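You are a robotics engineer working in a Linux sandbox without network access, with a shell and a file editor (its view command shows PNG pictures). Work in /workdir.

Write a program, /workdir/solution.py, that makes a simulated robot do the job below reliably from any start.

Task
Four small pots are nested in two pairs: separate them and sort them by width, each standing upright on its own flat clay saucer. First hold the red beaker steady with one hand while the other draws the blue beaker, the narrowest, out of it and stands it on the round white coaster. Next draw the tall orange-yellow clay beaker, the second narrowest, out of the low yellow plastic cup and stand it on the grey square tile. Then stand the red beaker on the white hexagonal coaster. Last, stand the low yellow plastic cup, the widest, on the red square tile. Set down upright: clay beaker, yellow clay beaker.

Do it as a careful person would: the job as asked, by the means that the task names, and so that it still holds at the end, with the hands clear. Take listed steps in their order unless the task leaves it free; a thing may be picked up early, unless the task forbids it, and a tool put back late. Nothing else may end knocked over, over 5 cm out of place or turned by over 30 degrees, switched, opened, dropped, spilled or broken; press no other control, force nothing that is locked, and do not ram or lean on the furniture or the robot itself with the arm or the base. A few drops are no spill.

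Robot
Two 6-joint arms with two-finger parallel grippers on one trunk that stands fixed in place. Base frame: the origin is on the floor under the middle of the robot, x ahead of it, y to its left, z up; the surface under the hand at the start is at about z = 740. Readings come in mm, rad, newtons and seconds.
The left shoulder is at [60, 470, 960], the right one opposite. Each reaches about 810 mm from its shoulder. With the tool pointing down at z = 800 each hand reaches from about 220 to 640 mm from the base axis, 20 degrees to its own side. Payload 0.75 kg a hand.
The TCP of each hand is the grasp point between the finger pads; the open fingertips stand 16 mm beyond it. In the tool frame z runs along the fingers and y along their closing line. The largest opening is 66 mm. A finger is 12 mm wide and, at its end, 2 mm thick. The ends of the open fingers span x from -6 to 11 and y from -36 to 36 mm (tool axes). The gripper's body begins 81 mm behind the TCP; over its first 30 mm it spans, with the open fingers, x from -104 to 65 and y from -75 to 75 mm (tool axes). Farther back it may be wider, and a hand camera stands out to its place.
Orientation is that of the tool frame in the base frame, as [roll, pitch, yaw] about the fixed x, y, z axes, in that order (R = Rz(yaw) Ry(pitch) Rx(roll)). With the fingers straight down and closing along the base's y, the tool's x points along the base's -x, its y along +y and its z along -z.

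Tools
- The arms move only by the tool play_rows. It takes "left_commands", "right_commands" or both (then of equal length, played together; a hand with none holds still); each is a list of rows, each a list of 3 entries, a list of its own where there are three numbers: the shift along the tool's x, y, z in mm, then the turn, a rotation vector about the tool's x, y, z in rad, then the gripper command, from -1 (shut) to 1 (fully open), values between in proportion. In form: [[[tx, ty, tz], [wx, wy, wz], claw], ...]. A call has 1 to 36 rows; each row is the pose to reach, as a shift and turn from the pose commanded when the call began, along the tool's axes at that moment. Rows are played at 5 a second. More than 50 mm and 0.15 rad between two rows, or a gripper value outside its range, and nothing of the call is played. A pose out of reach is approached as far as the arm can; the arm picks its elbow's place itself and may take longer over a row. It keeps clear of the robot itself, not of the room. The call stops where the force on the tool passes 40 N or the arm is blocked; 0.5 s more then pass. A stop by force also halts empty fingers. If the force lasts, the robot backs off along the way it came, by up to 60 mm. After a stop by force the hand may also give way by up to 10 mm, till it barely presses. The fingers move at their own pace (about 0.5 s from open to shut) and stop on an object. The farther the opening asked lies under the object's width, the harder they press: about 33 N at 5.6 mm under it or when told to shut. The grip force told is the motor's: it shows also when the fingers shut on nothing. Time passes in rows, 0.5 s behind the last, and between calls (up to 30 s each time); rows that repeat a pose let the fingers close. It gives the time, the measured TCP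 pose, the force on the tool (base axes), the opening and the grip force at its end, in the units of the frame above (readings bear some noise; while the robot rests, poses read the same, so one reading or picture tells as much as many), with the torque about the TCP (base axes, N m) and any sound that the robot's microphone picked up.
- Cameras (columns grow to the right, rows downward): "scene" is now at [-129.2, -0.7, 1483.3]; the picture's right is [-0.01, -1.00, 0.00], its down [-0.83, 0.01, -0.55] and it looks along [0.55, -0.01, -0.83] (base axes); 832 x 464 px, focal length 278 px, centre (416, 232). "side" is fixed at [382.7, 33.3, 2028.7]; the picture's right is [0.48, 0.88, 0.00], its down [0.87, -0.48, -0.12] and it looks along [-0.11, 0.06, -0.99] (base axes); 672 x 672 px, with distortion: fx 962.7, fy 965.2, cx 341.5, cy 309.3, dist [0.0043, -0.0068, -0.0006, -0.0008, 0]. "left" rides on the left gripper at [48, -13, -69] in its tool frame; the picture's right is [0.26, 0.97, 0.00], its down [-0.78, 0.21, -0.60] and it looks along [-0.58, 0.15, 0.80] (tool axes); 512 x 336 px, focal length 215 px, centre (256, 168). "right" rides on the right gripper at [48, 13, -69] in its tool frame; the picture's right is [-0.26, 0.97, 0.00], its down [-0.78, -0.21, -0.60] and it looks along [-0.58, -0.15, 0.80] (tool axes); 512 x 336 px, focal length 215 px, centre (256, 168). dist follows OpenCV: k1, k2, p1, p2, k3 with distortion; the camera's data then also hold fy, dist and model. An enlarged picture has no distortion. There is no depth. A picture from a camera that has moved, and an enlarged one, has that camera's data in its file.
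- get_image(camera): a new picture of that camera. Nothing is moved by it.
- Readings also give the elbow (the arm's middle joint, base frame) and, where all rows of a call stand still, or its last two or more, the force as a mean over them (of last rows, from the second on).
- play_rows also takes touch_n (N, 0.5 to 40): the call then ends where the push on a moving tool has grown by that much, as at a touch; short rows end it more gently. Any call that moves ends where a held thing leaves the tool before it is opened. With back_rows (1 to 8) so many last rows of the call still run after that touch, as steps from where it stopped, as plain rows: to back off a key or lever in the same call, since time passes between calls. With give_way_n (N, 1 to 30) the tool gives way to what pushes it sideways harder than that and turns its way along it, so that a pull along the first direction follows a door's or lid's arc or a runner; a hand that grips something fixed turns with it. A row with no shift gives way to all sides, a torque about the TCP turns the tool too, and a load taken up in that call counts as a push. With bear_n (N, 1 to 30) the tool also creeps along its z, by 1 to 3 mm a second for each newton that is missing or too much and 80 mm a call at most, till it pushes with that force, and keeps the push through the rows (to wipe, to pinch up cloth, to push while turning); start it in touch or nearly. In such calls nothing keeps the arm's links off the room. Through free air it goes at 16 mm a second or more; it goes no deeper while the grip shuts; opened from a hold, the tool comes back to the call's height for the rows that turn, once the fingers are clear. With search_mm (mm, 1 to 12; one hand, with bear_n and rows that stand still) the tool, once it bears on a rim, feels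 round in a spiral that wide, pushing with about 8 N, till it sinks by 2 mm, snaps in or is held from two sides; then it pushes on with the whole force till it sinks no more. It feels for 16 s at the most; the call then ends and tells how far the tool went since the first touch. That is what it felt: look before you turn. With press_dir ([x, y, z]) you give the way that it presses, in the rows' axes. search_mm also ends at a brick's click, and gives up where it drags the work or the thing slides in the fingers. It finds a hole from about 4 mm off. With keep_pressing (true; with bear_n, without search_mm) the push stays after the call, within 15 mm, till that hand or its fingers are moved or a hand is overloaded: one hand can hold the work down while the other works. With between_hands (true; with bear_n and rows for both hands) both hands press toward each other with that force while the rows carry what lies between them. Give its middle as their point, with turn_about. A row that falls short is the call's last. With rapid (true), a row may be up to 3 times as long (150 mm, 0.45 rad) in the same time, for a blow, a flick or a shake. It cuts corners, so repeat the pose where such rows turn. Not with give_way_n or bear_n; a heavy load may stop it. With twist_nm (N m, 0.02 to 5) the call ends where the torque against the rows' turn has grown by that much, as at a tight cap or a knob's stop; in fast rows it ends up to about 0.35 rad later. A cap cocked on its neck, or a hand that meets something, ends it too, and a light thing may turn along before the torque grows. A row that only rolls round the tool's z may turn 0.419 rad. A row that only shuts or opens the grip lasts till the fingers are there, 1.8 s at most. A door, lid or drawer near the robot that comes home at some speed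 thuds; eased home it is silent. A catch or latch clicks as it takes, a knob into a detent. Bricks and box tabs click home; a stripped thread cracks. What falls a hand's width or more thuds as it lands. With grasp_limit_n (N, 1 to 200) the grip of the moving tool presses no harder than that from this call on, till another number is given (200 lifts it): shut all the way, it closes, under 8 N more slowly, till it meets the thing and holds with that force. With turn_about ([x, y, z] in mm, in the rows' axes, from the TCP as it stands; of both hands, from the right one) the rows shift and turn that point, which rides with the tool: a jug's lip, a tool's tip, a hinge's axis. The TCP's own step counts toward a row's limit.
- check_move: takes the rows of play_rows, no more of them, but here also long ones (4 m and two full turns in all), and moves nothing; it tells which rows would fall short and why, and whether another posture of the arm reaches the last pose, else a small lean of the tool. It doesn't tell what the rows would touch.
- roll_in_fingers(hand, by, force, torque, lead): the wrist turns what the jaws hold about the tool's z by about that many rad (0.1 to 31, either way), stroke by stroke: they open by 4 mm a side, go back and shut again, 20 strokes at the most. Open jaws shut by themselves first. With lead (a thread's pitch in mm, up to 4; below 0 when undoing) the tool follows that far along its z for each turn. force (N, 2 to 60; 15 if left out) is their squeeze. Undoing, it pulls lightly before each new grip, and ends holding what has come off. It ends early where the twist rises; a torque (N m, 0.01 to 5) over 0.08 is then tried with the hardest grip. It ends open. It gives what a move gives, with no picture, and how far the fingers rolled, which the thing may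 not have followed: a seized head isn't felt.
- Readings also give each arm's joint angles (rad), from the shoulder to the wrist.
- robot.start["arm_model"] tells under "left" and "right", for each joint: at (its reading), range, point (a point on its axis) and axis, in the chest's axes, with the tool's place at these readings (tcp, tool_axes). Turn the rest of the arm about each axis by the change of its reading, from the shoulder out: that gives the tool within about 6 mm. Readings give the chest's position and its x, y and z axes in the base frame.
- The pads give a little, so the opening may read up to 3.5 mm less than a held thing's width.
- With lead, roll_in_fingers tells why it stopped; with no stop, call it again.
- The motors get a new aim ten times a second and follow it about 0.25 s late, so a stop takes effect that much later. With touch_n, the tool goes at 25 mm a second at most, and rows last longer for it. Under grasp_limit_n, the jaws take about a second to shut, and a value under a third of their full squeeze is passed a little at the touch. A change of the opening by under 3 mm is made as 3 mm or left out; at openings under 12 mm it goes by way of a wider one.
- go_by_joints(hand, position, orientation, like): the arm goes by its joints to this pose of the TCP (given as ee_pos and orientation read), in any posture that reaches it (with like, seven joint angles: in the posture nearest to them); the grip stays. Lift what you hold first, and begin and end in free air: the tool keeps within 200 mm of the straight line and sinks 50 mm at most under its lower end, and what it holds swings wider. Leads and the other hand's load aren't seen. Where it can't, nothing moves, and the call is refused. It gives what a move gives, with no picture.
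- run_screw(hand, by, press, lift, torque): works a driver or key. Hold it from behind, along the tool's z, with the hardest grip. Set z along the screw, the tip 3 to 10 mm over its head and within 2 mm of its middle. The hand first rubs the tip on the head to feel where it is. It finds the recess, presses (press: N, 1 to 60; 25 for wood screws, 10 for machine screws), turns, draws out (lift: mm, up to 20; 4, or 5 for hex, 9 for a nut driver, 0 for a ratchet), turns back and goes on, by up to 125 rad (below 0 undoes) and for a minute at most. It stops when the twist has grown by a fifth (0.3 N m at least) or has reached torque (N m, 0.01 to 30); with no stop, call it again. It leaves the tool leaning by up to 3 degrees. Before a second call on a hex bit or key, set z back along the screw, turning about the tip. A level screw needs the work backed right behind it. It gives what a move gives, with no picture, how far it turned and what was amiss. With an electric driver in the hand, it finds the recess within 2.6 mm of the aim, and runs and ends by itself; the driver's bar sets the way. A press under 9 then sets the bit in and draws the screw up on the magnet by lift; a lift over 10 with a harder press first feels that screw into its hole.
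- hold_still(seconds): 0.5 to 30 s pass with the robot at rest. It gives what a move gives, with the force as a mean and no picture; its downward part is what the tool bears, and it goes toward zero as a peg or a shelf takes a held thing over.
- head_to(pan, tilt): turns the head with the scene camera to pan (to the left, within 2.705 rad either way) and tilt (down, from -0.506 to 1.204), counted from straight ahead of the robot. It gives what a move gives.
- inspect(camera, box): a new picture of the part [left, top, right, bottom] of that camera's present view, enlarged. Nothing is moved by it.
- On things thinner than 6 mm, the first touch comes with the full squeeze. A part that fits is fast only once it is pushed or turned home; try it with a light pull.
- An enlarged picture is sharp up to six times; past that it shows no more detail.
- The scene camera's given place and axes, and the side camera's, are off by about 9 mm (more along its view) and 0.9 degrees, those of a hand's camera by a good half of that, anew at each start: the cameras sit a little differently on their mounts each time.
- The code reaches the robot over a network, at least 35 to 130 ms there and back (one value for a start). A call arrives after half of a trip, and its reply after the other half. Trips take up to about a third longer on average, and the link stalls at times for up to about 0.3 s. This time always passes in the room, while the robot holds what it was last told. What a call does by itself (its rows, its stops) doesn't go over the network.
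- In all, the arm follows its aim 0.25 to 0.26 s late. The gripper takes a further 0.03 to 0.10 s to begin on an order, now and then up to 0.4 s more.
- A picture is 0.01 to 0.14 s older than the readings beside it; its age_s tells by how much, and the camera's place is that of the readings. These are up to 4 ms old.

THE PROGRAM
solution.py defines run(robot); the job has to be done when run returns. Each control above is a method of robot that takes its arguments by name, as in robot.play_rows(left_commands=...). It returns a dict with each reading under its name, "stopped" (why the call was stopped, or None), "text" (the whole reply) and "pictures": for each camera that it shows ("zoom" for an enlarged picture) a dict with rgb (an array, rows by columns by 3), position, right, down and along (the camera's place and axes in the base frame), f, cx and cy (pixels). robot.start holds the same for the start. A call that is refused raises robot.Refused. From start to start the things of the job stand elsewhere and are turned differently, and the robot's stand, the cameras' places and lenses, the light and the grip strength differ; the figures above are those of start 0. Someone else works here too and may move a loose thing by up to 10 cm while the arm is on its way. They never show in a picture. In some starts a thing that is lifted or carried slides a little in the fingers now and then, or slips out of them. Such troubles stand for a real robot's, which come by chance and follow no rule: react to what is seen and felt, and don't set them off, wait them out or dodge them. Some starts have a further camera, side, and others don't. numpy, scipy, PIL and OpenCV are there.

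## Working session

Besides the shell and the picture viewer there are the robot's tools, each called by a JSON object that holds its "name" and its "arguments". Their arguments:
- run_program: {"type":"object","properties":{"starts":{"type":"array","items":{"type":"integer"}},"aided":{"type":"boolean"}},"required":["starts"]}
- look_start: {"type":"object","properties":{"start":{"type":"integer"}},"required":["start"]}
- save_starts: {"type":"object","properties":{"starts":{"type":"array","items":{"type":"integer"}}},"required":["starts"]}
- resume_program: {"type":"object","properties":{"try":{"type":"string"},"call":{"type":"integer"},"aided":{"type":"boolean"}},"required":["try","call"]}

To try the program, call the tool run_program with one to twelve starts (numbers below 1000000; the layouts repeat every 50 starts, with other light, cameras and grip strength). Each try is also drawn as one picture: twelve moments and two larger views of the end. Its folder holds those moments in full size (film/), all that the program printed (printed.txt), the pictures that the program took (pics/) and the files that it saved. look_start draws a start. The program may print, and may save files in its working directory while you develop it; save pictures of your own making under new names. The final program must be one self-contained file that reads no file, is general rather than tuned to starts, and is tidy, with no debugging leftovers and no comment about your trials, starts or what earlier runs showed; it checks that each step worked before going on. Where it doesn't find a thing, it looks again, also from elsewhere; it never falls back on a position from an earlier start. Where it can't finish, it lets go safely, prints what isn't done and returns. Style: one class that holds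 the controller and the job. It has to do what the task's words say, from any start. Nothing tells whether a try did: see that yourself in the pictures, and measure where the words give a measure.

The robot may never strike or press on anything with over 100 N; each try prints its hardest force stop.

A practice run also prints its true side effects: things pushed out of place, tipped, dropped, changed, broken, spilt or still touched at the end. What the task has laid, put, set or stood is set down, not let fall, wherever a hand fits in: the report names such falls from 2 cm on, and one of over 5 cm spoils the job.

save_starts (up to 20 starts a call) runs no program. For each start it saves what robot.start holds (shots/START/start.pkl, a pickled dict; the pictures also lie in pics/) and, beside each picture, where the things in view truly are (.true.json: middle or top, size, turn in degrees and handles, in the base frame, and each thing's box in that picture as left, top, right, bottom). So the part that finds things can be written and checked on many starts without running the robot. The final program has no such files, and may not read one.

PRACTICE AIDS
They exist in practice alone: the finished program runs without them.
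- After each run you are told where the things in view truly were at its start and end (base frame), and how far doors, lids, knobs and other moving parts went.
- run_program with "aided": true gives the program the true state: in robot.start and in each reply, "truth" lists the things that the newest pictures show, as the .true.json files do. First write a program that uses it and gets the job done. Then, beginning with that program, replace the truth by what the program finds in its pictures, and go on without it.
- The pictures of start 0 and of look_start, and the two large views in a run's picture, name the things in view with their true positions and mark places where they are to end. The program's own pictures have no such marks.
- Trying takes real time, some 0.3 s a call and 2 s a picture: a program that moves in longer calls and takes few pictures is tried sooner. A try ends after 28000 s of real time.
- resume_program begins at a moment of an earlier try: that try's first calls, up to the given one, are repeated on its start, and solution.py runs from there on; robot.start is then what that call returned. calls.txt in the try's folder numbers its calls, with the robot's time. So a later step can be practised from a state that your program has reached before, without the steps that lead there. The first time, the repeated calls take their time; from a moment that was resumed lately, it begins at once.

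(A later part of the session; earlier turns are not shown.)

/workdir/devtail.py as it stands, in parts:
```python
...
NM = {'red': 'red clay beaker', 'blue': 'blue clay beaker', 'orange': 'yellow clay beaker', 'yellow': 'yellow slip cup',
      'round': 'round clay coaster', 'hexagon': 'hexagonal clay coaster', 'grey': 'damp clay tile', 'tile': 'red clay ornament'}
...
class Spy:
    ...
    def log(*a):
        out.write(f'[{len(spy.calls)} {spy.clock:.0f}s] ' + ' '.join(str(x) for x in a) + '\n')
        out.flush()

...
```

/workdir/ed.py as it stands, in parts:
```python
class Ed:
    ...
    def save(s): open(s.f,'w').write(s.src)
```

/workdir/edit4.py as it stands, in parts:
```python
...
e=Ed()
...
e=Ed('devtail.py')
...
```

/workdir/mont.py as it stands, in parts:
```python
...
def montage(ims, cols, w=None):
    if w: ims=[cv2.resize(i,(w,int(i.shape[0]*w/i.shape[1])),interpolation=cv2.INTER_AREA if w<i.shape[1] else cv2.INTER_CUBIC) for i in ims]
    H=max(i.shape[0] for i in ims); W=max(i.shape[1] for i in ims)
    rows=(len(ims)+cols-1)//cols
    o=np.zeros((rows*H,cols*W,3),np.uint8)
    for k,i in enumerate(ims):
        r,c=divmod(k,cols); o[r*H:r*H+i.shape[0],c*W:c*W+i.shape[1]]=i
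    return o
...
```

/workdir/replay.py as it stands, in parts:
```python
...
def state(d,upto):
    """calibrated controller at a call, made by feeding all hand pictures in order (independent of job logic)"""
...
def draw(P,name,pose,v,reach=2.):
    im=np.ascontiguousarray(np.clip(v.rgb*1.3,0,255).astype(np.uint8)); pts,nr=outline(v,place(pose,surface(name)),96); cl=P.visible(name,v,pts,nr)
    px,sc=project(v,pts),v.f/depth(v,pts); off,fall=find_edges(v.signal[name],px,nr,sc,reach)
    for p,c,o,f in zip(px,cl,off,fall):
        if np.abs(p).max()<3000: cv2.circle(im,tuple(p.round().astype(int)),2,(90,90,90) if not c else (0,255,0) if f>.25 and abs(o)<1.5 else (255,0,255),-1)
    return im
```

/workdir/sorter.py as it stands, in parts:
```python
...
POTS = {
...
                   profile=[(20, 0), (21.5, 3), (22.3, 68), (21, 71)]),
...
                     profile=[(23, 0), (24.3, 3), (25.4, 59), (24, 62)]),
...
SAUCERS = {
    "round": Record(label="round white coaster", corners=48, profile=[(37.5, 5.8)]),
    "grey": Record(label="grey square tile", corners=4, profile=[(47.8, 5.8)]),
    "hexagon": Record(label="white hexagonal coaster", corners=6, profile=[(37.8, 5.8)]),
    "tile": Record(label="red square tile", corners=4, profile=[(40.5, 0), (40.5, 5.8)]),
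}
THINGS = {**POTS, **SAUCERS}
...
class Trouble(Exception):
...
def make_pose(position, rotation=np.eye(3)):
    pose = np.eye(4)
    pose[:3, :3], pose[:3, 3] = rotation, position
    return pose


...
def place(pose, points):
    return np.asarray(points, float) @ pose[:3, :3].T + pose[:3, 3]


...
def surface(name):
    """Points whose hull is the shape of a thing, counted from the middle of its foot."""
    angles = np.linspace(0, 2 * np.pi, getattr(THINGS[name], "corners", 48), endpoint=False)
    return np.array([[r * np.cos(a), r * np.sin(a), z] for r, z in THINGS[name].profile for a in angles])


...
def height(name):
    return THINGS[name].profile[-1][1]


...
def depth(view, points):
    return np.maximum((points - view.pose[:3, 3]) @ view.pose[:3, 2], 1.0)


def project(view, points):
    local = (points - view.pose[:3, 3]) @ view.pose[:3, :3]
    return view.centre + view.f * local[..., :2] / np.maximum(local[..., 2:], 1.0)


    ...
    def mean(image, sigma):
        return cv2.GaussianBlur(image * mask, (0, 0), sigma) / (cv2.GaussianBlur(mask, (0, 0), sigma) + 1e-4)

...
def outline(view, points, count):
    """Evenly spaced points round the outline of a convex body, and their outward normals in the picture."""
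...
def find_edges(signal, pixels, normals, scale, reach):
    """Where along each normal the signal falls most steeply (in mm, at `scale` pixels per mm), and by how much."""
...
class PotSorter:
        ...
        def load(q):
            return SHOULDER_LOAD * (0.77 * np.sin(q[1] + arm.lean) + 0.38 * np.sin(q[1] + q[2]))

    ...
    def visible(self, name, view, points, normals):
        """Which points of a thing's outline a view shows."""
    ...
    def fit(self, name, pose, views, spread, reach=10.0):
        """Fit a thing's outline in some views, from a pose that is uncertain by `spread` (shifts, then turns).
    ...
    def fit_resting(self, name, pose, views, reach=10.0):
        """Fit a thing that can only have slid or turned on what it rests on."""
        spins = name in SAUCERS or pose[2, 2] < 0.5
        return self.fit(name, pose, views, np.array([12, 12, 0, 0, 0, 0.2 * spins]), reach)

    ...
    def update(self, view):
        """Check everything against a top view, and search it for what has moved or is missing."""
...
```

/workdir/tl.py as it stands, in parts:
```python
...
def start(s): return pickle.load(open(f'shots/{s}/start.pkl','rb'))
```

View /workdir/v/a.png

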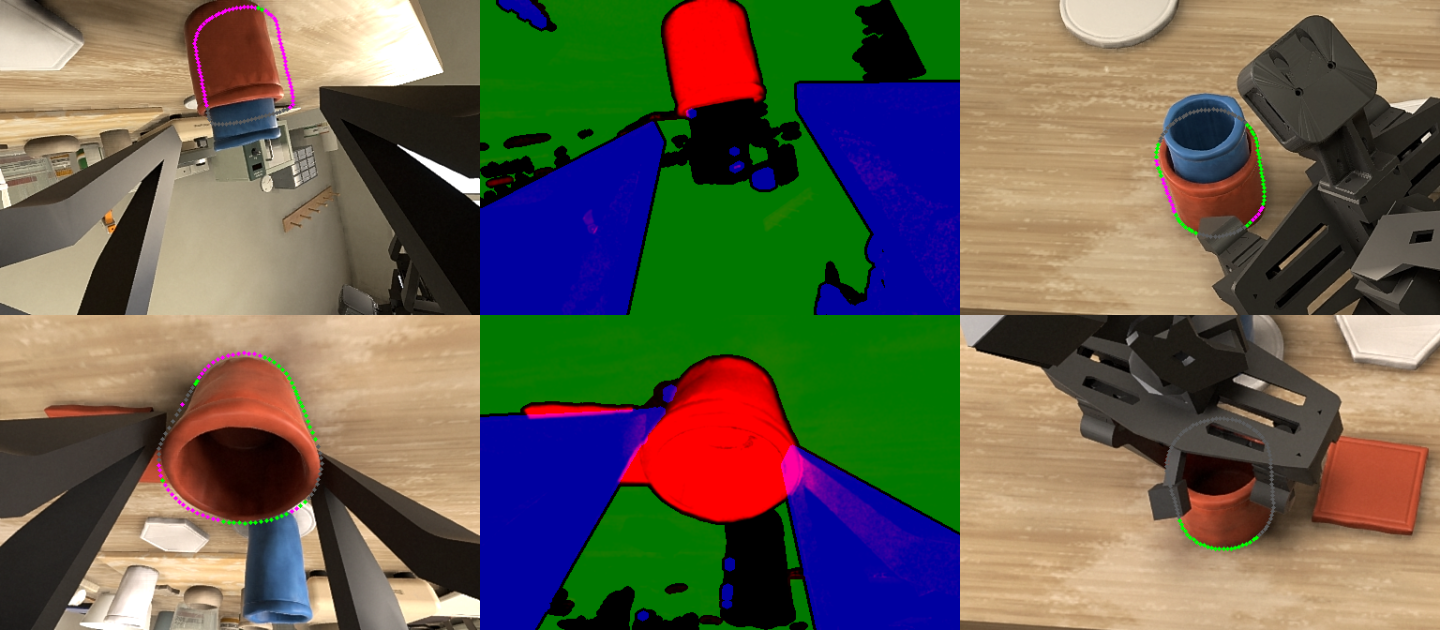

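```bash
cd /workdir
cat > t15.py <<'E'
from replay import *; from tl import start
print('dist',{c for s in range(40) for c,p in start(s)['pictures'].items() if 'dist' in p})
exec(open('devtail.py').read().split('np.set_print')[0].split('traceback\n')[1])
D={n:[] for n in THINGS}
for d in ('007_start0','008_start7','008_start8','008_start3'):
    st,calls=pickle.load(open(f'runs/{d}/log.pkl','rb')); P=state(d,len(calls))
    ks=[k for k,(n,kw,r) in enumerate(calls) if (n=='get_image' and kw['camera']!='scene') or (n=='inspect' and r['pictures']['zoom']['f']>1500)]
    T={}; [T.update({t['name']:t for t in r.get('truth') or []}) for _,_,r in calls[:30]]
    g=np.mean([P.poses[n][:2,3]-T[NM[n]]['centre'][:2] for n in SAUCERS],0)
    for k,v in list(zip(ks,P.views))[8:]:
        if not getattr(v,'matched',True): continue
        T.update({t['name']:t for t in calls[k][2].get('truth') or []})
        P.poses.update({n:make_pose([*(T[NM[n]]['centre'][:2]+g),T[NM[n]]['foot_top_z'][0]]) for n in POTS})
        for n in POTS:
            if P.poses[n][2,3]>748 or depth(v,P.poses[n][:3,3])>(170 if v.f<1000 else 2000): continue
            r=P.fit(n,P.poses[n],[v],np.array([1,1,0,0,0,0.])*.15,3.)
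            pts,nr=outline(v,place(r.pose,surface(n)),200); cl=P.visible(n,v,pts,nr)
            if cl.mean()<.4: continue
            px,sc=project(v,pts),v.f/depth(v,pts); off,fall=find_edges(v.signal[n],px,nr,sc,4.)
            ok=cl&(fall>.25); z=pts[:,2]-r.pose[2,3]
            D[n]+=[(a,b,v.f<1000) for a,b in zip(z[ok],off[ok])]
for n in POTS:
  for hand in (1,0):
    a=np.array(D[n]); a=a[a[:,2]==hand]; H=height(n); e=np.r_[-1,.3,3.5,np.linspace(10,H-16,4),H-11,H-7,H-3.5,H-.3,H+1]
    print(n,hand,' '.join(f'{max((x+y)/2,0):.0f}:{np.median(a[m,1]):.1f}' for x,y in zip(e,e[1:]) for m in [(a[:,0]>x)&(a[:,0]<=y)] if m.sum()>20))
E
python3 t15.py
```

```text
dist {'side'}
blue 1 7:-1.8 18:-0.8 32:-0.4 48:-1.2 71:-1.0
blue 0 0:0.8 2:0.5 7:1.2 18:0.0 32:0.2 48:0.0 58:-0.5 62:-0.2 66:0.0 69:0.0 71:-1.0
orange 1 2:-1.0 7:0.5 16:0.9 28:0.0 40:-0.5 48:-1.0 53:-1.2 57:-1.1 60:-0.2 62:-0.8
orange 0 0:-2.2 2:-0.8 7:-0.2 16:-0.8 28:0.0 40:0.2 48:-0.2 53:0.0 57:0.2 60:0.5 62:0.2
red 1 0:0.8 2:-1.0 7:-1.2 14:-1.2 24:-1.5 32:-1.2 40:-0.8 44:-0.5 48:0.0 51:-0.2 53:-1.0
red 0 0:0.2 2:-0.2 7:-0.8 14:-0.8 24:-0.5 32:-0.8 40:-0.8 44:-0.5 48:-0.2 51:-0.2 53:0.2
yellow 1 0:-0.2 2:0.5 7:0.5 11:0.2 13:0.2 15:0.2 19:0.0 24:-0.4 27:-0.2 31:-0.2 33:0.2
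yellow 0 0:-0.8 2:0.8 7:0.8 11:0.5 13:0.5 15:0.2 19:0.0 24:0.0 27:0.2 31:0.5 33:0.8
```

```bash
cd /workdir && cat > t16.py <<'E'
from replay import *
P=state('008_start5',194); old=dict(P.poses); Q=state('008_start5',198); v=Q.bench
P.poses['red']=make_pose([428,144,747.]); r=P.fit_resting('red',P.poses['red'],[v]); P.poses['red']=r.pose; print('red',r.pose[:3,3],r.shown,r.support)
for reach in (10,5,3):
    r=P.fit_resting('hexagon',P.poses['hexagon'],[v],reach); print(r.pose[:3,3],r.shown,r.support)
c=project(v,P.poses['hexagon'][:3,3]).astype(int); S=np.s_[c[1]-70:c[1]+110,c[0]-90:c[0]+220]
g=lambda a:np.dstack([np.clip(a*255.,0,255).astype(np.uint8)]*3)
save('v/a.png',montage([draw(P,'hexagon',P.poses['hexagon'],v)[S],g(v.signal['hexagon']/2)[S],g(v.paint['hexagon'])[S]],3,480))
E
python3 t16.py; grep -n 'red \[\|hexagon \[' runs/008_start5/log.txt | tail -4
```

```text
red [422.85 145.49 747.  ] 1.0 1.0
[424.53 143.41 740.  ] 0.6875 0.5
[424.53 143.41 740.  ] 0.6875 0.5
[424.49 143.41 740.  ] 0.6875 0.5
172:      red [315. 193. 740.] err [-5.6  2.7 -0.5] tilt 0.0/0 
176:      hexagon [427. 144. 740.] err [-7.2  3.   0.5] tilt 0.0/0 
230:      red [428. 147. 740.] err [-0.6  3.7 -6.5] tilt 0.0/1 
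235:      hexagon [433. 299. 740.] err [ -1.1 158.3   0.5] tilt 0.0/0
```

View /workdir/v/a.png

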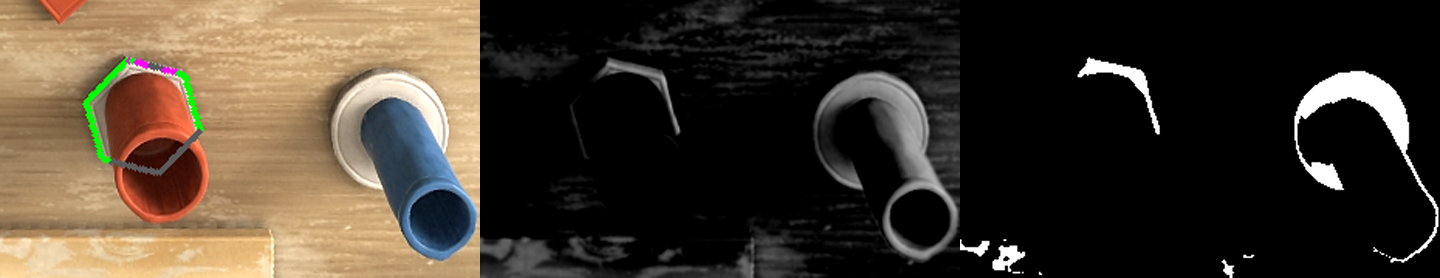

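```bash
cd /workdir && ls && wc -l sorter.py devtail.py && cat mk.sh
```

```text
devtail.py
ed.py
edit1.py
edit2.py
edit3.py
edit4.py
exp1.py
fit.py
geo.py
kin.py
lag.py
mk.sh
mont.py
pics
reg.py
regs.pkl
replay.py
runs
scenecal.pkl
shots
solution.py
sorter.py
sorter_v0.py
sorter_v1.py
start0
summ.py
t1.py
t10.py
t11.py
t12.py
t13.py
t14.py
t15.py
t16.py
t2.py
t3.py
t4.py
t5.py
t6.py
t7.py
t8.py
t9.py
tl.py
v
 1046 sorter.py
   93 devtail.py
 1139 total
#!/bin/sh
cd /workdir; cat sorter.py devtail.py > solution.py; python3 -c "import solution"
```

```bash
cd /workdir && sed -n 1,520p sorter.py
```

```text
"""Take two nested pairs of pots apart and stand each pot on its own saucer.

The scene camera gives a top view of the bench. Matching the wood grain in the hand
cameras' pictures against it tells where the hands really are, which calibrates both arms
and all three cameras. Pots and saucers are located by fitting their outlines.
Lengths are in mm, angles in rad, and a pose is a 4 x 4 matrix.
"""
from itertools import product
from types import SimpleNamespace as Record

import cv2
import numpy as np
from scipy.ndimage import gaussian_filter1d
from scipy.spatial.transform import Rotation

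BENCH = 740.0
SAUCER_HEIGHT = 7.0
AREA = np.array([[170, -430], [690, 530]])      # x, y corners of the part of the bench that is mapped
WOOD = np.array([0.17, -0.28])                  # log(red / green), log(blue / green) of the bench
UP = np.array([0.0, 0.0, 1.0])

# profile: (radius, height) pairs; grip: height of the grasp above the foot; floor: thickness of the bottom
POTS = {
    "blue": Record(label="blue beaker", saucer="round", outer="red", grip=62, floor=6,
                   profile=[(20, 0), (21.5, 3), (22.3, 68), (21, 71)]),
    "orange": Record(label="orange-yellow clay beaker", saucer="grey", outer="yellow", grip=48, floor=6,
                     profile=[(23, 0), (24.3, 3), (25.4, 59), (24, 62)]),
    "red": Record(label="red beaker", saucer="hexagon", outer=None, grip=33, floor=6,
                  profile=[(25, 0), (26.8, 3), (28.1, 50), (26.8, 53)]),
    "yellow": Record(label="yellow plastic cup", saucer="tile", outer=None, grip=22, floor=4,
                     profile=[(28.3, 0), (30.7, 32.5)]),
}
# profile: the edge that shows best, as (radius of the corners, height) pairs
SAUCERS = {
    "round": Record(label="round white coaster", corners=48, profile=[(37.5, 5.8)]),
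    "grey": Record(label="grey square tile", corners=4, profile=[(47.8, 5.8)]),
    "hexagon": Record(label="white hexagonal coaster", corners=6, profile=[(37.8, 5.8)]),
    "tile": Record(label="red square tile", corners=4, profile=[(40.5, 0), (40.5, 5.8)]),
}
THINGS = {**POTS, **SAUCERS}

SIDE = {"left": -1, "right": 1}                 # the arms are mirror images of each other
JOINTS = [0, 1, 3, 4, 5, 6]                     # the readings that belong to real joints
OPEN = 66.0
PAD = np.array([3.0, 0.0, 7.0])                 # middle of the finger pads, in the tool frame
TRAVEL_HEIGHT = BENCH + 160
CARRY_HEIGHT = 22.0
STANDOFF = 60.0
LIFT = 62.0
MIDDLE = np.array([340.0, 20.0, BENCH])         # where both hands reach well
STAND_FRONT, STAND_TOP = 175.0, 835.0           # the robot's own stand
CLUTTER_TOP = BENCH + 100                       # the tools and wares at the back of the bench
HEADINGS = np.radians(np.arange(-140, 141, 10))
TILTS = np.radians([10, 20, 30, 40, 50, 58, 64])
EASY_TILT = np.radians(30)
FRICTION = np.radians([0.18, 0.2, 0.35, 0.25, 0.22, 0.22])   # lag behind its command at which a joint starts to move
SHOULDER_LOAD = np.radians([0, 1.1, 0, 0, 0, 0])             # the shoulder's sag and further friction at full reach
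PLAY = np.radians([0.08, 0.1, 0.12, 0.35, 0.4, 0.25])        # spread of what the readings miss
# x, y, z, radius of balls that cover the gripper, in the tool frame
GRIPPER = np.array(
    [[3, side * y, z, r] for side in (-1, 1) for y, z, r in ((35, 11, 5), (39, -8, 9), (45, -32, 14), (48, -60, 20))]
    + [[x, y, -99, 21] for x in (-16, 16) for y in (-56, -19, 19, 56)]
    + [[54, -12, -76, 14], [54, 12, -76, 14], [-90, 0, -116, 28], [-50, 0, -125, 25], [0, 0, -150, 38], [0, 0, -200, 45]],
    float)
FINGER_BALLS = 8

# Parts of the calibration vector.
SCENE = slice(0, 6)
OFFSET = {"left": slice(6, 12), "right": slice(12, 18)}
SLACK = {"left": slice(18, 24), "right": slice(24, 30)}
MOUNT = {"left": slice(30, 36), "right": slice(36, 42)}


class Trouble(Exception):
    """A step did not work out."""


# ---------------------------------------------------------------- geometry

def make_pose(position, rotation=np.eye(3)):
    pose = np.eye(4)
    pose[:3, :3], pose[:3, 3] = rotation, position
    return pose


def turn(vector):
    return cv2.Rodrigues(np.asarray(vector, float))[0]


def about_y(angle):
    return turn([0, angle, 0])


def about_z(angle):
    return turn([0, 0, angle])


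def turn_between(first, second):
    """Rotation vector, in base axes, from one pose to another."""
    return Rotation.from_matrix(second[:3, :3] @ first[:3, :3].T).as_rotvec()


def small_pose(step):
    return make_pose(step[:3], turn(step[3:]))


def shifted(pose, shift):
    return make_pose(pose[:3, 3] + shift, pose[:3, :3])


def raised(pose):
    return shifted(pose, UP * max(TRAVEL_HEIGHT - pose[2, 3], 0))


def place(pose, points):
    return np.asarray(points, float) @ pose[:3, :3].T + pose[:3, 3]


def blend(first, second, share):
    return make_pose(first[:3, 3] + share * (second[:3, 3] - first[:3, 3]),
                     turn(share * turn_between(first, second)) @ first[:3, :3])


def pointing(point, heading, tilt):
    """Tool pose with the pads at a point and the fingers leaning from straight down toward a heading."""
    rotation = about_z(heading) @ about_y(np.pi - tilt)
    return make_pose(point - rotation @ PAD, rotation)


def surface(name):
    """Points whose hull is the shape of a thing, counted from the middle of its foot."""
    angles = np.linspace(0, 2 * np.pi, getattr(THINGS[name], "corners", 48), endpoint=False)
    return np.array([[r * np.cos(a), r * np.sin(a), z] for r, z in THINGS[name].profile for a in angles])


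def radius(name):
    return max(r for r, _ in THINGS[name].profile)


def height(name):
    return THINGS[name].profile[-1][1]


def distance_to_pot(name, pose, points):
    local = place(np.linalg.inv(pose), points)
    out = np.hypot(local[..., 0], local[..., 1]) - radius(name)
    over = np.abs(local[..., 2] - height(name) / 2) - height(name) / 2
    return np.hypot(np.maximum(out, 0), np.maximum(over, 0)) + np.minimum(np.maximum(out, over), 0)


def body(tool):
    """Balls (x, y, z, radius) that cover a gripper."""
    return np.c_[place(tool, GRIPPER[:, :3]), GRIPPER[:, 3]]


def risk(gaps):
    return np.sum((20 / gaps) ** 2) if np.min(gaps) > 4 else np.inf


def clash(first, second):
    """The risk that two grippers, given as balls, meet anywhere behind their fingertips."""
    first, second = first[first[:, 3] > 10], second[second[:, 3] > 10]
    return risk((np.linalg.norm(first[:, None, :3] - second[:, :3], axis=2) - first[:, 3:] - second[:, 3]).min() / 2)


def robust_fit(residuals, start, mean, covariance, scale):
    """Gauss-Newton with a Gaussian prior; residuals far over `scale` count little. Gives value and covariance."""
    prior = np.linalg.inv(covariance)
    steps = np.diag(np.sqrt(np.diag(covariance)) * 1e-3)
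    value = start.copy()
    for _ in range(4):
        errors = residuals(value)
        slopes = np.array([(residuals(value + step) - errors) / step.sum() for step in steps])
        weighted = slopes / (1 + (errors / scale) ** 2)
        information = prior + weighted @ slopes.T
        value -= np.linalg.solve(information, weighted @ errors + prior @ (value - mean))
    return value, np.linalg.inv(information)


# ---------------------------------------------------------------- pictures

def make_view(picture, pose=None):
    if pose is None:
        axes = np.column_stack([picture["right"], picture["down"], picture["along"]])
        pose = make_pose(picture["position"], Rotation.from_matrix(axes).as_matrix())
    return Record(rgb=picture["rgb"], pose=pose, f=float(picture["f"]),
                  centre=np.array([picture["cx"], picture["cy"]]) - 0.5,
                  covered=np.zeros(picture["rgb"].shape[:2], bool))


def seen_from(view, pose):
    return Record(**{**vars(view), "pose": pose})


def depth(view, points):
    return np.maximum((points - view.pose[:3, 3]) @ view.pose[:3, 2], 1.0)


def project(view, points):
    local = (points - view.pose[:3, 3]) @ view.pose[:3, :3]
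    return view.centre + view.f * local[..., :2] / np.maximum(local[..., 2:], 1.0)


def on_level(view, pixels, z):
    """Where the rays of some pixels meet the level z."""
    rays = (pixels - view.centre) / view.f @ view.pose[:3, :2].T + view.pose[:3, 2]
    return view.pose[:3, 3] + rays * (z - view.pose[2, 3]) / rays[..., 2:]


def sample(image, pixels, outside=0):
    pixels = np.array(pixels, np.float32, ndmin=3)
    return cv2.remap(image.astype(np.float32), pixels[..., 0], pixels[..., 1], cv2.INTER_LINEAR,
                     borderValue=outside)


def pixel_grid(shape):
    return np.dstack(np.meshgrid(np.arange(shape[1], dtype=float), np.arange(shape[0], dtype=float)))


def disc(size):
    return cv2.getStructuringElement(cv2.MORPH_ELLIPSE, (size, size))


def morph(mask, operation, size):
    return cv2.morphologyEx(mask.astype(np.uint8), operation, disc(size)) > 0


def top_view(views):
    """Join views taken from one point into one that looks straight down, at a pixel per mm of bench."""
    eye = views[0].pose[:3, 3]
    rows, columns = AREA[1] - AREA[0]
    top = Record(pose=make_pose(eye, [[0, 1, 0], [1, 0, 0], [0, 0, -1]]), f=eye[2] - BENCH,
                 centre=(eye[:2] - AREA[0])[::-1])
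    ground = on_level(top, pixel_grid((rows, columns)), BENCH)
    total, weight = np.zeros((rows, columns, 3), np.float32), np.zeros((rows, columns), np.float32)
    for view in views:
        pixels = project(view, ground)
        share = sample(cv2.distanceTransform(np.pad(~view.covered, 1).astype(np.uint8), cv2.DIST_L2, 3)[1:-1, 1:-1],
                       pixels)
        share = np.clip(share - 1, 0, 30) * (depth(view, ground) > 10)
        total += sample(view.rgb, pixels) * share[..., None]
        weight += share
    top.rgb, top.covered = total / np.maximum(weight, 1e-6)[..., None], weight == 0
    return top


def log_tones(rgb):
    smooth = cv2.GaussianBlur(rgb.astype(np.float32), (0, 0), 0.7) + 8
    return np.log(np.dstack([smooth[..., 0] / smooth[..., 1], smooth[..., 2] / smooth[..., 1], smooth.mean(2)]))


def wood_tone(tones, colour):
    """Median tones of the pixels that have about the given colour and are not dark."""
    near = (np.abs(tones[..., :2] - colour) < [0.11, 0.2]).all(-1) & (tones[..., 2] > 4.1)
    return np.median(tones[near], 0) if near.sum() > 500 else np.array([*colour, 4.8])


def read_colours(view, colour):
    """Add to a view: for each thing a signal that falls across its outline, the bare wood, and what is hidden."""
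    tones = log_tones(view.rgb)
    red, blue, light = np.moveaxis(tones - [*colour, wood_tone(tones, colour)[2]], 2, 0).astype(np.float32)
    warm = (red + 0.1 * blue - 0.03) / 0.16
    signal = {"blue": (blue - red) / 1.1, "red": (red + 0.3 * blue) / 0.55,
              "orange": np.minimum(-blue / 0.6, 0.5 + warm), "yellow": np.minimum(-blue / 0.8, 0.5 - warm)}
    signal = {name: np.clip(value, 0, 1) for name, value in signal.items()}
    view.paint = {name: value > 0.7 for name, value in signal.items()}
    painted = np.any(list(view.paint.values()), 0)
    white = (light + 1.5 * blue) / 0.6
    view.signal = {**signal, "tile": signal["red"], "round": white, "hexagon": white, "grey": light / 0.25}
    view.paint["tile"] = view.paint["red"]
    view.paint["round"] = view.paint["hexagon"] = (white > 0.35) & (blue > 0.08) & ~painted
    view.paint["grey"] = (np.abs(light) < 0.45) & (np.abs(blue - 0.07) < 0.11) & (red < 0.03)
    robot = (((light < -0.45) & (blue > 0.12)) | (light < -1.0)) & ~painted
    view.hidden = morph(morph(robot, cv2.MORPH_OPEN, 7) | view.covered, cv2.MORPH_DILATE, 5)
    wood = (np.abs(red) < 0.11) & (np.abs(blue) < 0.2) & (light > -0.75) & (light < 0.6)
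    view.wood = morph(morph(wood, cv2.MORPH_CLOSE, 3) & ~view.hidden, cv2.MORPH_ERODE, 7)
    view.light = light
    return view


def grain(light, mask):
    """The fine pattern of the masked pixels, at even contrast."""
    mask = mask.astype(np.float32)

    def mean(image, sigma):
        return cv2.GaussianBlur(image * mask, (0, 0), sigma) / (cv2.GaussianBlur(mask, (0, 0), sigma) + 1e-4)

    detail = mean(light, 1.0) - mean(light, 5.0)
    return detail * mask / np.sqrt(mean(detail ** 2, 12.0) + 2e-5)


def match_patches(pattern, mask, reference, half, reach):
    """Pixels of patches in a pattern, and where each fits the reference best, to a fraction of a pixel."""
    pairs = []
    for row, column in product(*(range(half, size - half, half) for size in mask.shape)):
        window = np.s_[row - half:row + half, column - half:column + half]
        if not mask[row, column] or mask[window].mean() < 0.7:
            continue
        top, left = max(row - half - reach, 0), max(column - half - reach, 0)
        scores = cv2.matchTemplate(reference[top:row + half + reach, left:column + half + reach], pattern[window],
                                   cv2.TM_CCORR) / ((pattern[window] ** 2).sum() + 1e-6)
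        i, j = np.unravel_index(scores.argmax(), scores.shape)
        if scores[i, j] > 0.3 and 0 < i < scores.shape[0] - 1 and 0 < j < scores.shape[1] - 1:
            peak = [(a - c) / (2 * (a - 2 * b + c) - 1e-9) for a, b, c in (scores[i, j - 1:j + 2], scores[i - 1:i + 2, j])]
            pairs.append([column, row, left + half + j + peak[0], top + half + i + peak[1]])
    pairs = np.array(pairs, float).reshape(-1, 4)
    return pairs[:, :2].copy(), pairs[:, 2:].copy()


def outline(view, points, count):
    """Evenly spaced points round the outline of a convex body, and their outward normals in the picture."""
    pixels = project(view, points)
    first = cv2.convexHull(pixels.astype(np.float32), returnPoints=False)[:, 0]
    second = np.roll(first, -1)
    edges = pixels[second] - pixels[first]
    lengths = np.linalg.norm(edges, axis=1) + 1e-9
    ends = np.cumsum(lengths)
    marks = (np.arange(count) + 0.5) * ends[-1] / count
    index = np.searchsorted(ends, marks)
    back = ((ends[index] - marks) / lengths[index])[:, None]
    normals = (edges / lengths[:, None])[index][:, ::-1] * [1, -1]
    return points[first[index]] * back + points[second[index]] * (1 - back), normals


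def find_edges(signal, pixels, normals, scale, reach):
    """Where along each normal the signal falls most steeply (in mm, at `scale` pixels per mm), and by how much."""
    offsets = np.arange(-reach - 2, reach + 2.01, 0.25)
    profiles = sample(signal, pixels[:, None] + (normals * scale[:, None])[:, None] * offsets[:, None])
    falls = -gaussian_filter1d(profiles, 3, axis=1, order=1)[:, 8:-8] * 10
    best = (falls * np.exp(-0.5 * (offsets[8:-8] / (1.2 * reach)) ** 2)).argmax(1)
    return offsets[8:-8][best], falls[np.arange(len(best)), best]


def finger_outline(side, width):
    """Corners of a finger's end as the hand camera sees it, from its back over the tip to its pad."""
    corners = np.array([[12.1, 10.1, -4.16], [8.55, 0.16, 15.84], [-1.9, 0.16, 15.84], [-12.05, 2.81, -14.16]])
    return (corners + [0, width / 2, 0]) * [1, side, 1]


class PotSorter:
    """Holds the robot, what is known of the bench, and the job."""

    def __init__(self, robot):
        self.robot = robot
        self.readings = robot.start
        self.arms = {hand: self.read_arm(hand) for hand in SIDE}
        spread = np.r_[10, 10, 14, [0.012] * 3, np.radians([0.8, 0.7, 0.7, 2.5, 2.5, 2.5] * 2), PLAY, PLAY,
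                       ([5.0] * 3 + [0.005] * 3) * 2]
        self.calibration, self.covariance = np.zeros(len(spread)), np.diag(spread ** 2)
        self.wood = {camera: WOOD for camera in ("scene", *SIDE)}
        self.scene = None       # the scene camera's whole view, with its pose as read
        self.map = None         # top view of the bench that the hand pictures are matched against
        self.bench = None       # the newest top view
        self.poses = {}         # pose of the foot of each thing that has been found

    # ------------------------------------------------------------ the arms

    def read_arm(self, hand):
        model = self.readings["arm_model"][hand]
        points = np.array(model["point"]) + self.readings["chest position"]
        upper = points[3] - points[1]
        lean = np.arctan2(upper[:2] @ np.cross(model["axis"][1], UP)[:2], upper[2]) - model["at"][1]
        side = SIDE[hand]
        axes = Rotation.from_matrix([[-0.256 * side, -0.776, -0.577], [0.967, -0.205 * side, -0.153 * side],
                                     [0, -0.597, 0.802]]).as_matrix()
        return Record(shoulder=points[1], upper=np.linalg.norm(upper), lean=lean,
                      forearm=np.linalg.norm(points[5] - points[3]),
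                      hand=np.linalg.norm(np.subtract(model["tcp"], model["point"][5])),
                      limits=np.array(model["range"])[JOINTS], camera=make_pose([47.8, 12.7 * side, -69.5], axes),
                      opening=OPEN, load=None, grip=None)

    def joints(self, hand):
        return np.array(self.readings[hand + "_joint angles"])[JOINTS]

    def bias(self, hand, calibration=None):
        """What has to be added to the joint readings to get the true angles."""
        calibration = self.calibration if calibration is None else calibration
        return calibration[OFFSET[hand]] + calibration[SLACK[hand]]

    def forward(self, hand, q):
        """Tool pose and elbow position for joint angles."""
        arm, side = self.arms[hand], SIDE[hand]
        waist = about_z(side * q[0])
        elbow = arm.shoulder + waist @ about_y(q[1] + arm.lean) @ UP * arm.upper
        forearm = waist @ about_y(q[1] + q[2])
        tool = forearm @ about_z(side * q[3]) @ about_y(q[4]) @ about_z(side * q[5])
        return make_pose(elbow + forearm[:, 2] * arm.forearm + tool[:, 2] * arm.hand, tool), elbow

    def inverse(self, hand, pose):
        """Joint angles, elbow up and wrist bent down, for a tool pose or the nearest one within reach."""
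        arm, side = self.arms[hand], SIDE[hand]
        wrist = pose[:3, 3] - pose[:3, 2] * arm.hand - arm.shoulder
        cosine = (wrist @ wrist - arm.upper ** 2 - arm.forearm ** 2) / (2 * arm.upper * arm.forearm)
        bend = np.arccos(np.clip(cosine, -1, 1))
        upper = (np.arctan2(np.hypot(*wrist[:2]), wrist[2])
                 - np.arctan2(arm.forearm * np.sin(bend), arm.upper + arm.forearm * np.cos(bend)))
        heading = np.arctan2(wrist[1], wrist[0])
        rest = (about_z(heading) @ about_y(upper + bend)).T @ pose[:3, :3]
        return np.array([side * heading, upper - arm.lean, bend + arm.lean, side * np.arctan2(rest[1, 2], rest[0, 2]),
                         np.arccos(np.clip(rest[2, 2], -1, 1)), side * np.arctan2(rest[2, 1], -rest[2, 0])])

    def tool(self, hand, calibration=None):
        """Where the tool truly is."""
        return self.forward(hand, self.joints(hand) + self.bias(hand, calibration))[0]

    def play(self, hand, targets, **options):
        """Run an arm through joint readings.

        The commands lead each joint by what its friction takes, and end without that lead, so that it doesn't creep on.
        """
        def load(q):
            return SHOULDER_LOAD * (0.77 * np.sin(q[1] + arm.lean) + 0.38 * np.sin(q[1] + q[2]))

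        arm, before = self.arms[hand], self.joints(hand)
        commands, last, lead = [], before, np.zeros(6)
        for q in targets + targets[-1:] * 2:
            friction = FRICTION + load(q)
            lead = np.clip(lead + np.clip(10 * (q - last), -0.025, 0.025), -friction, friction)
            commands.append(q - load(q) + lead)
            last = q
        origin = np.linalg.inv(self.forward(hand, before - load(before))[0])
        rows = [origin @ self.forward(hand, q)[0] for q in commands + [last - load(last)]]
        rows = [[row[:3, 3].tolist(), turn_between(np.eye(4), row).tolist(), 2 * arm.opening / OPEN - 1] for row in rows]
        self.readings = self.robot.play_rows(**{hand + "_commands": rows}, **options)
        self.loosen(hand, np.linalg.norm(self.joints(hand) - before))
        if self.readings["stopped"]:
            raise Trouble(f"the {hand} arm was stopped: {self.readings['stopped']}")

    def loosen(self, hand, travel):
        """The farther an arm has moved, the less is known of the slack in its joints."""
        kept = np.ones(len(self.calibration))
        kept[SLACK[hand]] = np.exp(-travel / 0.8)
        self.calibration *= kept
        self.covariance *= np.outer(kept, kept)
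        self.covariance[SLACK[hand], SLACK[hand]] += np.diag(PLAY ** 2 * (1 - kept[SLACK[hand]] ** 2))

    def move(self, hand, *poses, speed=120.0):
        """Go straight from pose to pose, easing in and out of each stretch."""
        path = [self.tool(hand)]
        for pose in poses:
            start = path[-1]
            seconds = max(np.linalg.norm(pose[:3, 3] - start[:3, 3]) / speed,
                          np.linalg.norm(turn_between(start, pose)) / 0.4)
            shares = np.linspace(0, 1, int(seconds * 5) + 2)[1:]
            path += [blend(start, pose, share - 0.03 * np.sin(2 * np.pi * share)) for share in shares]
        targets = [self.inverse(hand, pose) - self.bias(hand) for pose in path[1:]]
        for part in np.array_split(targets, len(targets) // 33 + 1):
            self.play(hand, list(part))

    def settle(self, hand, pose):
        """Work off what friction has left of the way to a pose; the last bit with the wrist, which sticks least."""
        wrist = make_pose(-self.arms[hand].hand * UP)
        for _ in range(6):
            tool = self.tool(hand)
            error = (pose[:3, 3] - tool[:3, 3]) @ tool[:3, :3]
            if (np.abs(error) < [1.2, 0.7, 3.0]).all():
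                return
            target = pose
            if (np.abs(error) < [6.0, 5.0, 3.0]).all():
                target = tool @ wrist @ make_pose(0, turn(np.cross(UP, error) / -wrist[2, 3])) @ np.linalg.inv(wrist)
            self.play(hand, [self.inverse(hand, target) - self.bias(hand)])

    def set_fingers(self, hand, opening, **options):
        arm = self.arms[hand]
        arm.opening = opening
        self.readings = self.robot.play_rows(
            **{hand + "_commands": [[[0, 0, 0], [0, 0, 0], 2 * opening / OPEN - 1]] * 5}, **options)

    def travel(self, hand, pose):
        """Go to a pose by way of a height at which nothing on the bench can be met."""
        self.move(hand, raised(self.tool(hand)), raised(pose), pose)

    def park(self, hand):
        """Put a hand aside, out of the scene camera's view of the bench."""
        pose = self.parking(hand)
        if np.linalg.norm(self.tool(hand)[:3, 3] - pose[:3, 3]) > 30:
            self.travel(hand, pose)

    # ------------------------------------------------------------ the cameras

    def zoom(self, point, focal):
        """An enlarged scene picture round a point."""
        size = np.array(self.scene.rgb.shape[1::-1])
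        half = size / 2 * self.scene.f / focal
        middle = np.clip(project(self.scene, np.asarray(point, float)), half, size - half)
        box = np.r_[middle - half, middle + half].round().astype(int).tolist()
        view = make_view(self.robot.inspect(camera="scene", box=box)["pictures"]["zoom"])
        return seen_from(view, view.pose @ small_pose(self.calibration[SCENE]))

    def scene_view(self, point):
        """A top view of the bench round a point."""
        return read_colours(top_view([self.zoom(point, 1500)]), self.wood["scene"])

    def bench_view(self):
        """A top view of the whole bench."""
        (near, right), (far, left) = AREA
        spots = product(near + (far - near) * np.array([0.26, 0.66]), right + (left - right) * np.array([0.27, 0.73]))
        view = top_view([self.zoom([x, y, BENCH], 1350) for x, y in spots])
        self.wood["scene"] = wood_tone(log_tones(view.rgb), self.wood["scene"])[:2]
        return read_colours(view, self.wood["scene"])

    def camera(self, hand, calibration=None):
        calibration = self.calibration if calibration is None else calibration
        return self.tool(hand, calibration) @ self.arms[hand].camera @ small_pose(calibration[MOUNT[hand]])

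    def hand_view(self, hand):
        """A hand camera's picture, placed by the wood grain in it where enough of that shows."""
        view = make_view(self.robot.get_image(camera=hand)["pictures"][hand], self.camera(hand))
        for side in (-1, 1):
            corners = project(view, place(self.tool(hand), finger_outline(side, self.readings[hand + "_width"])))
            corners[[0, 3]] += 12 * (corners[[0, 3]] - corners[[1, 2]])
            view.covered |= cv2.fillPoly(np.zeros(view.covered.shape, np.uint8), [corners.astype(np.int32)], 1) > 0
        read_colours(view, self.wood[hand])
        view.matched = self.match_grain(hand, view)
        return seen_from(view, self.camera(hand))

    def match_grain(self, hand, view):
        """Improve the calibration so that the bench in a hand picture lies on the map. Tells whether it did."""
        def map_points(pixels, calibration):
            correction = self.scene.pose @ small_pose(calibration[SCENE]) @ np.linalg.inv(self.scene.pose)
```

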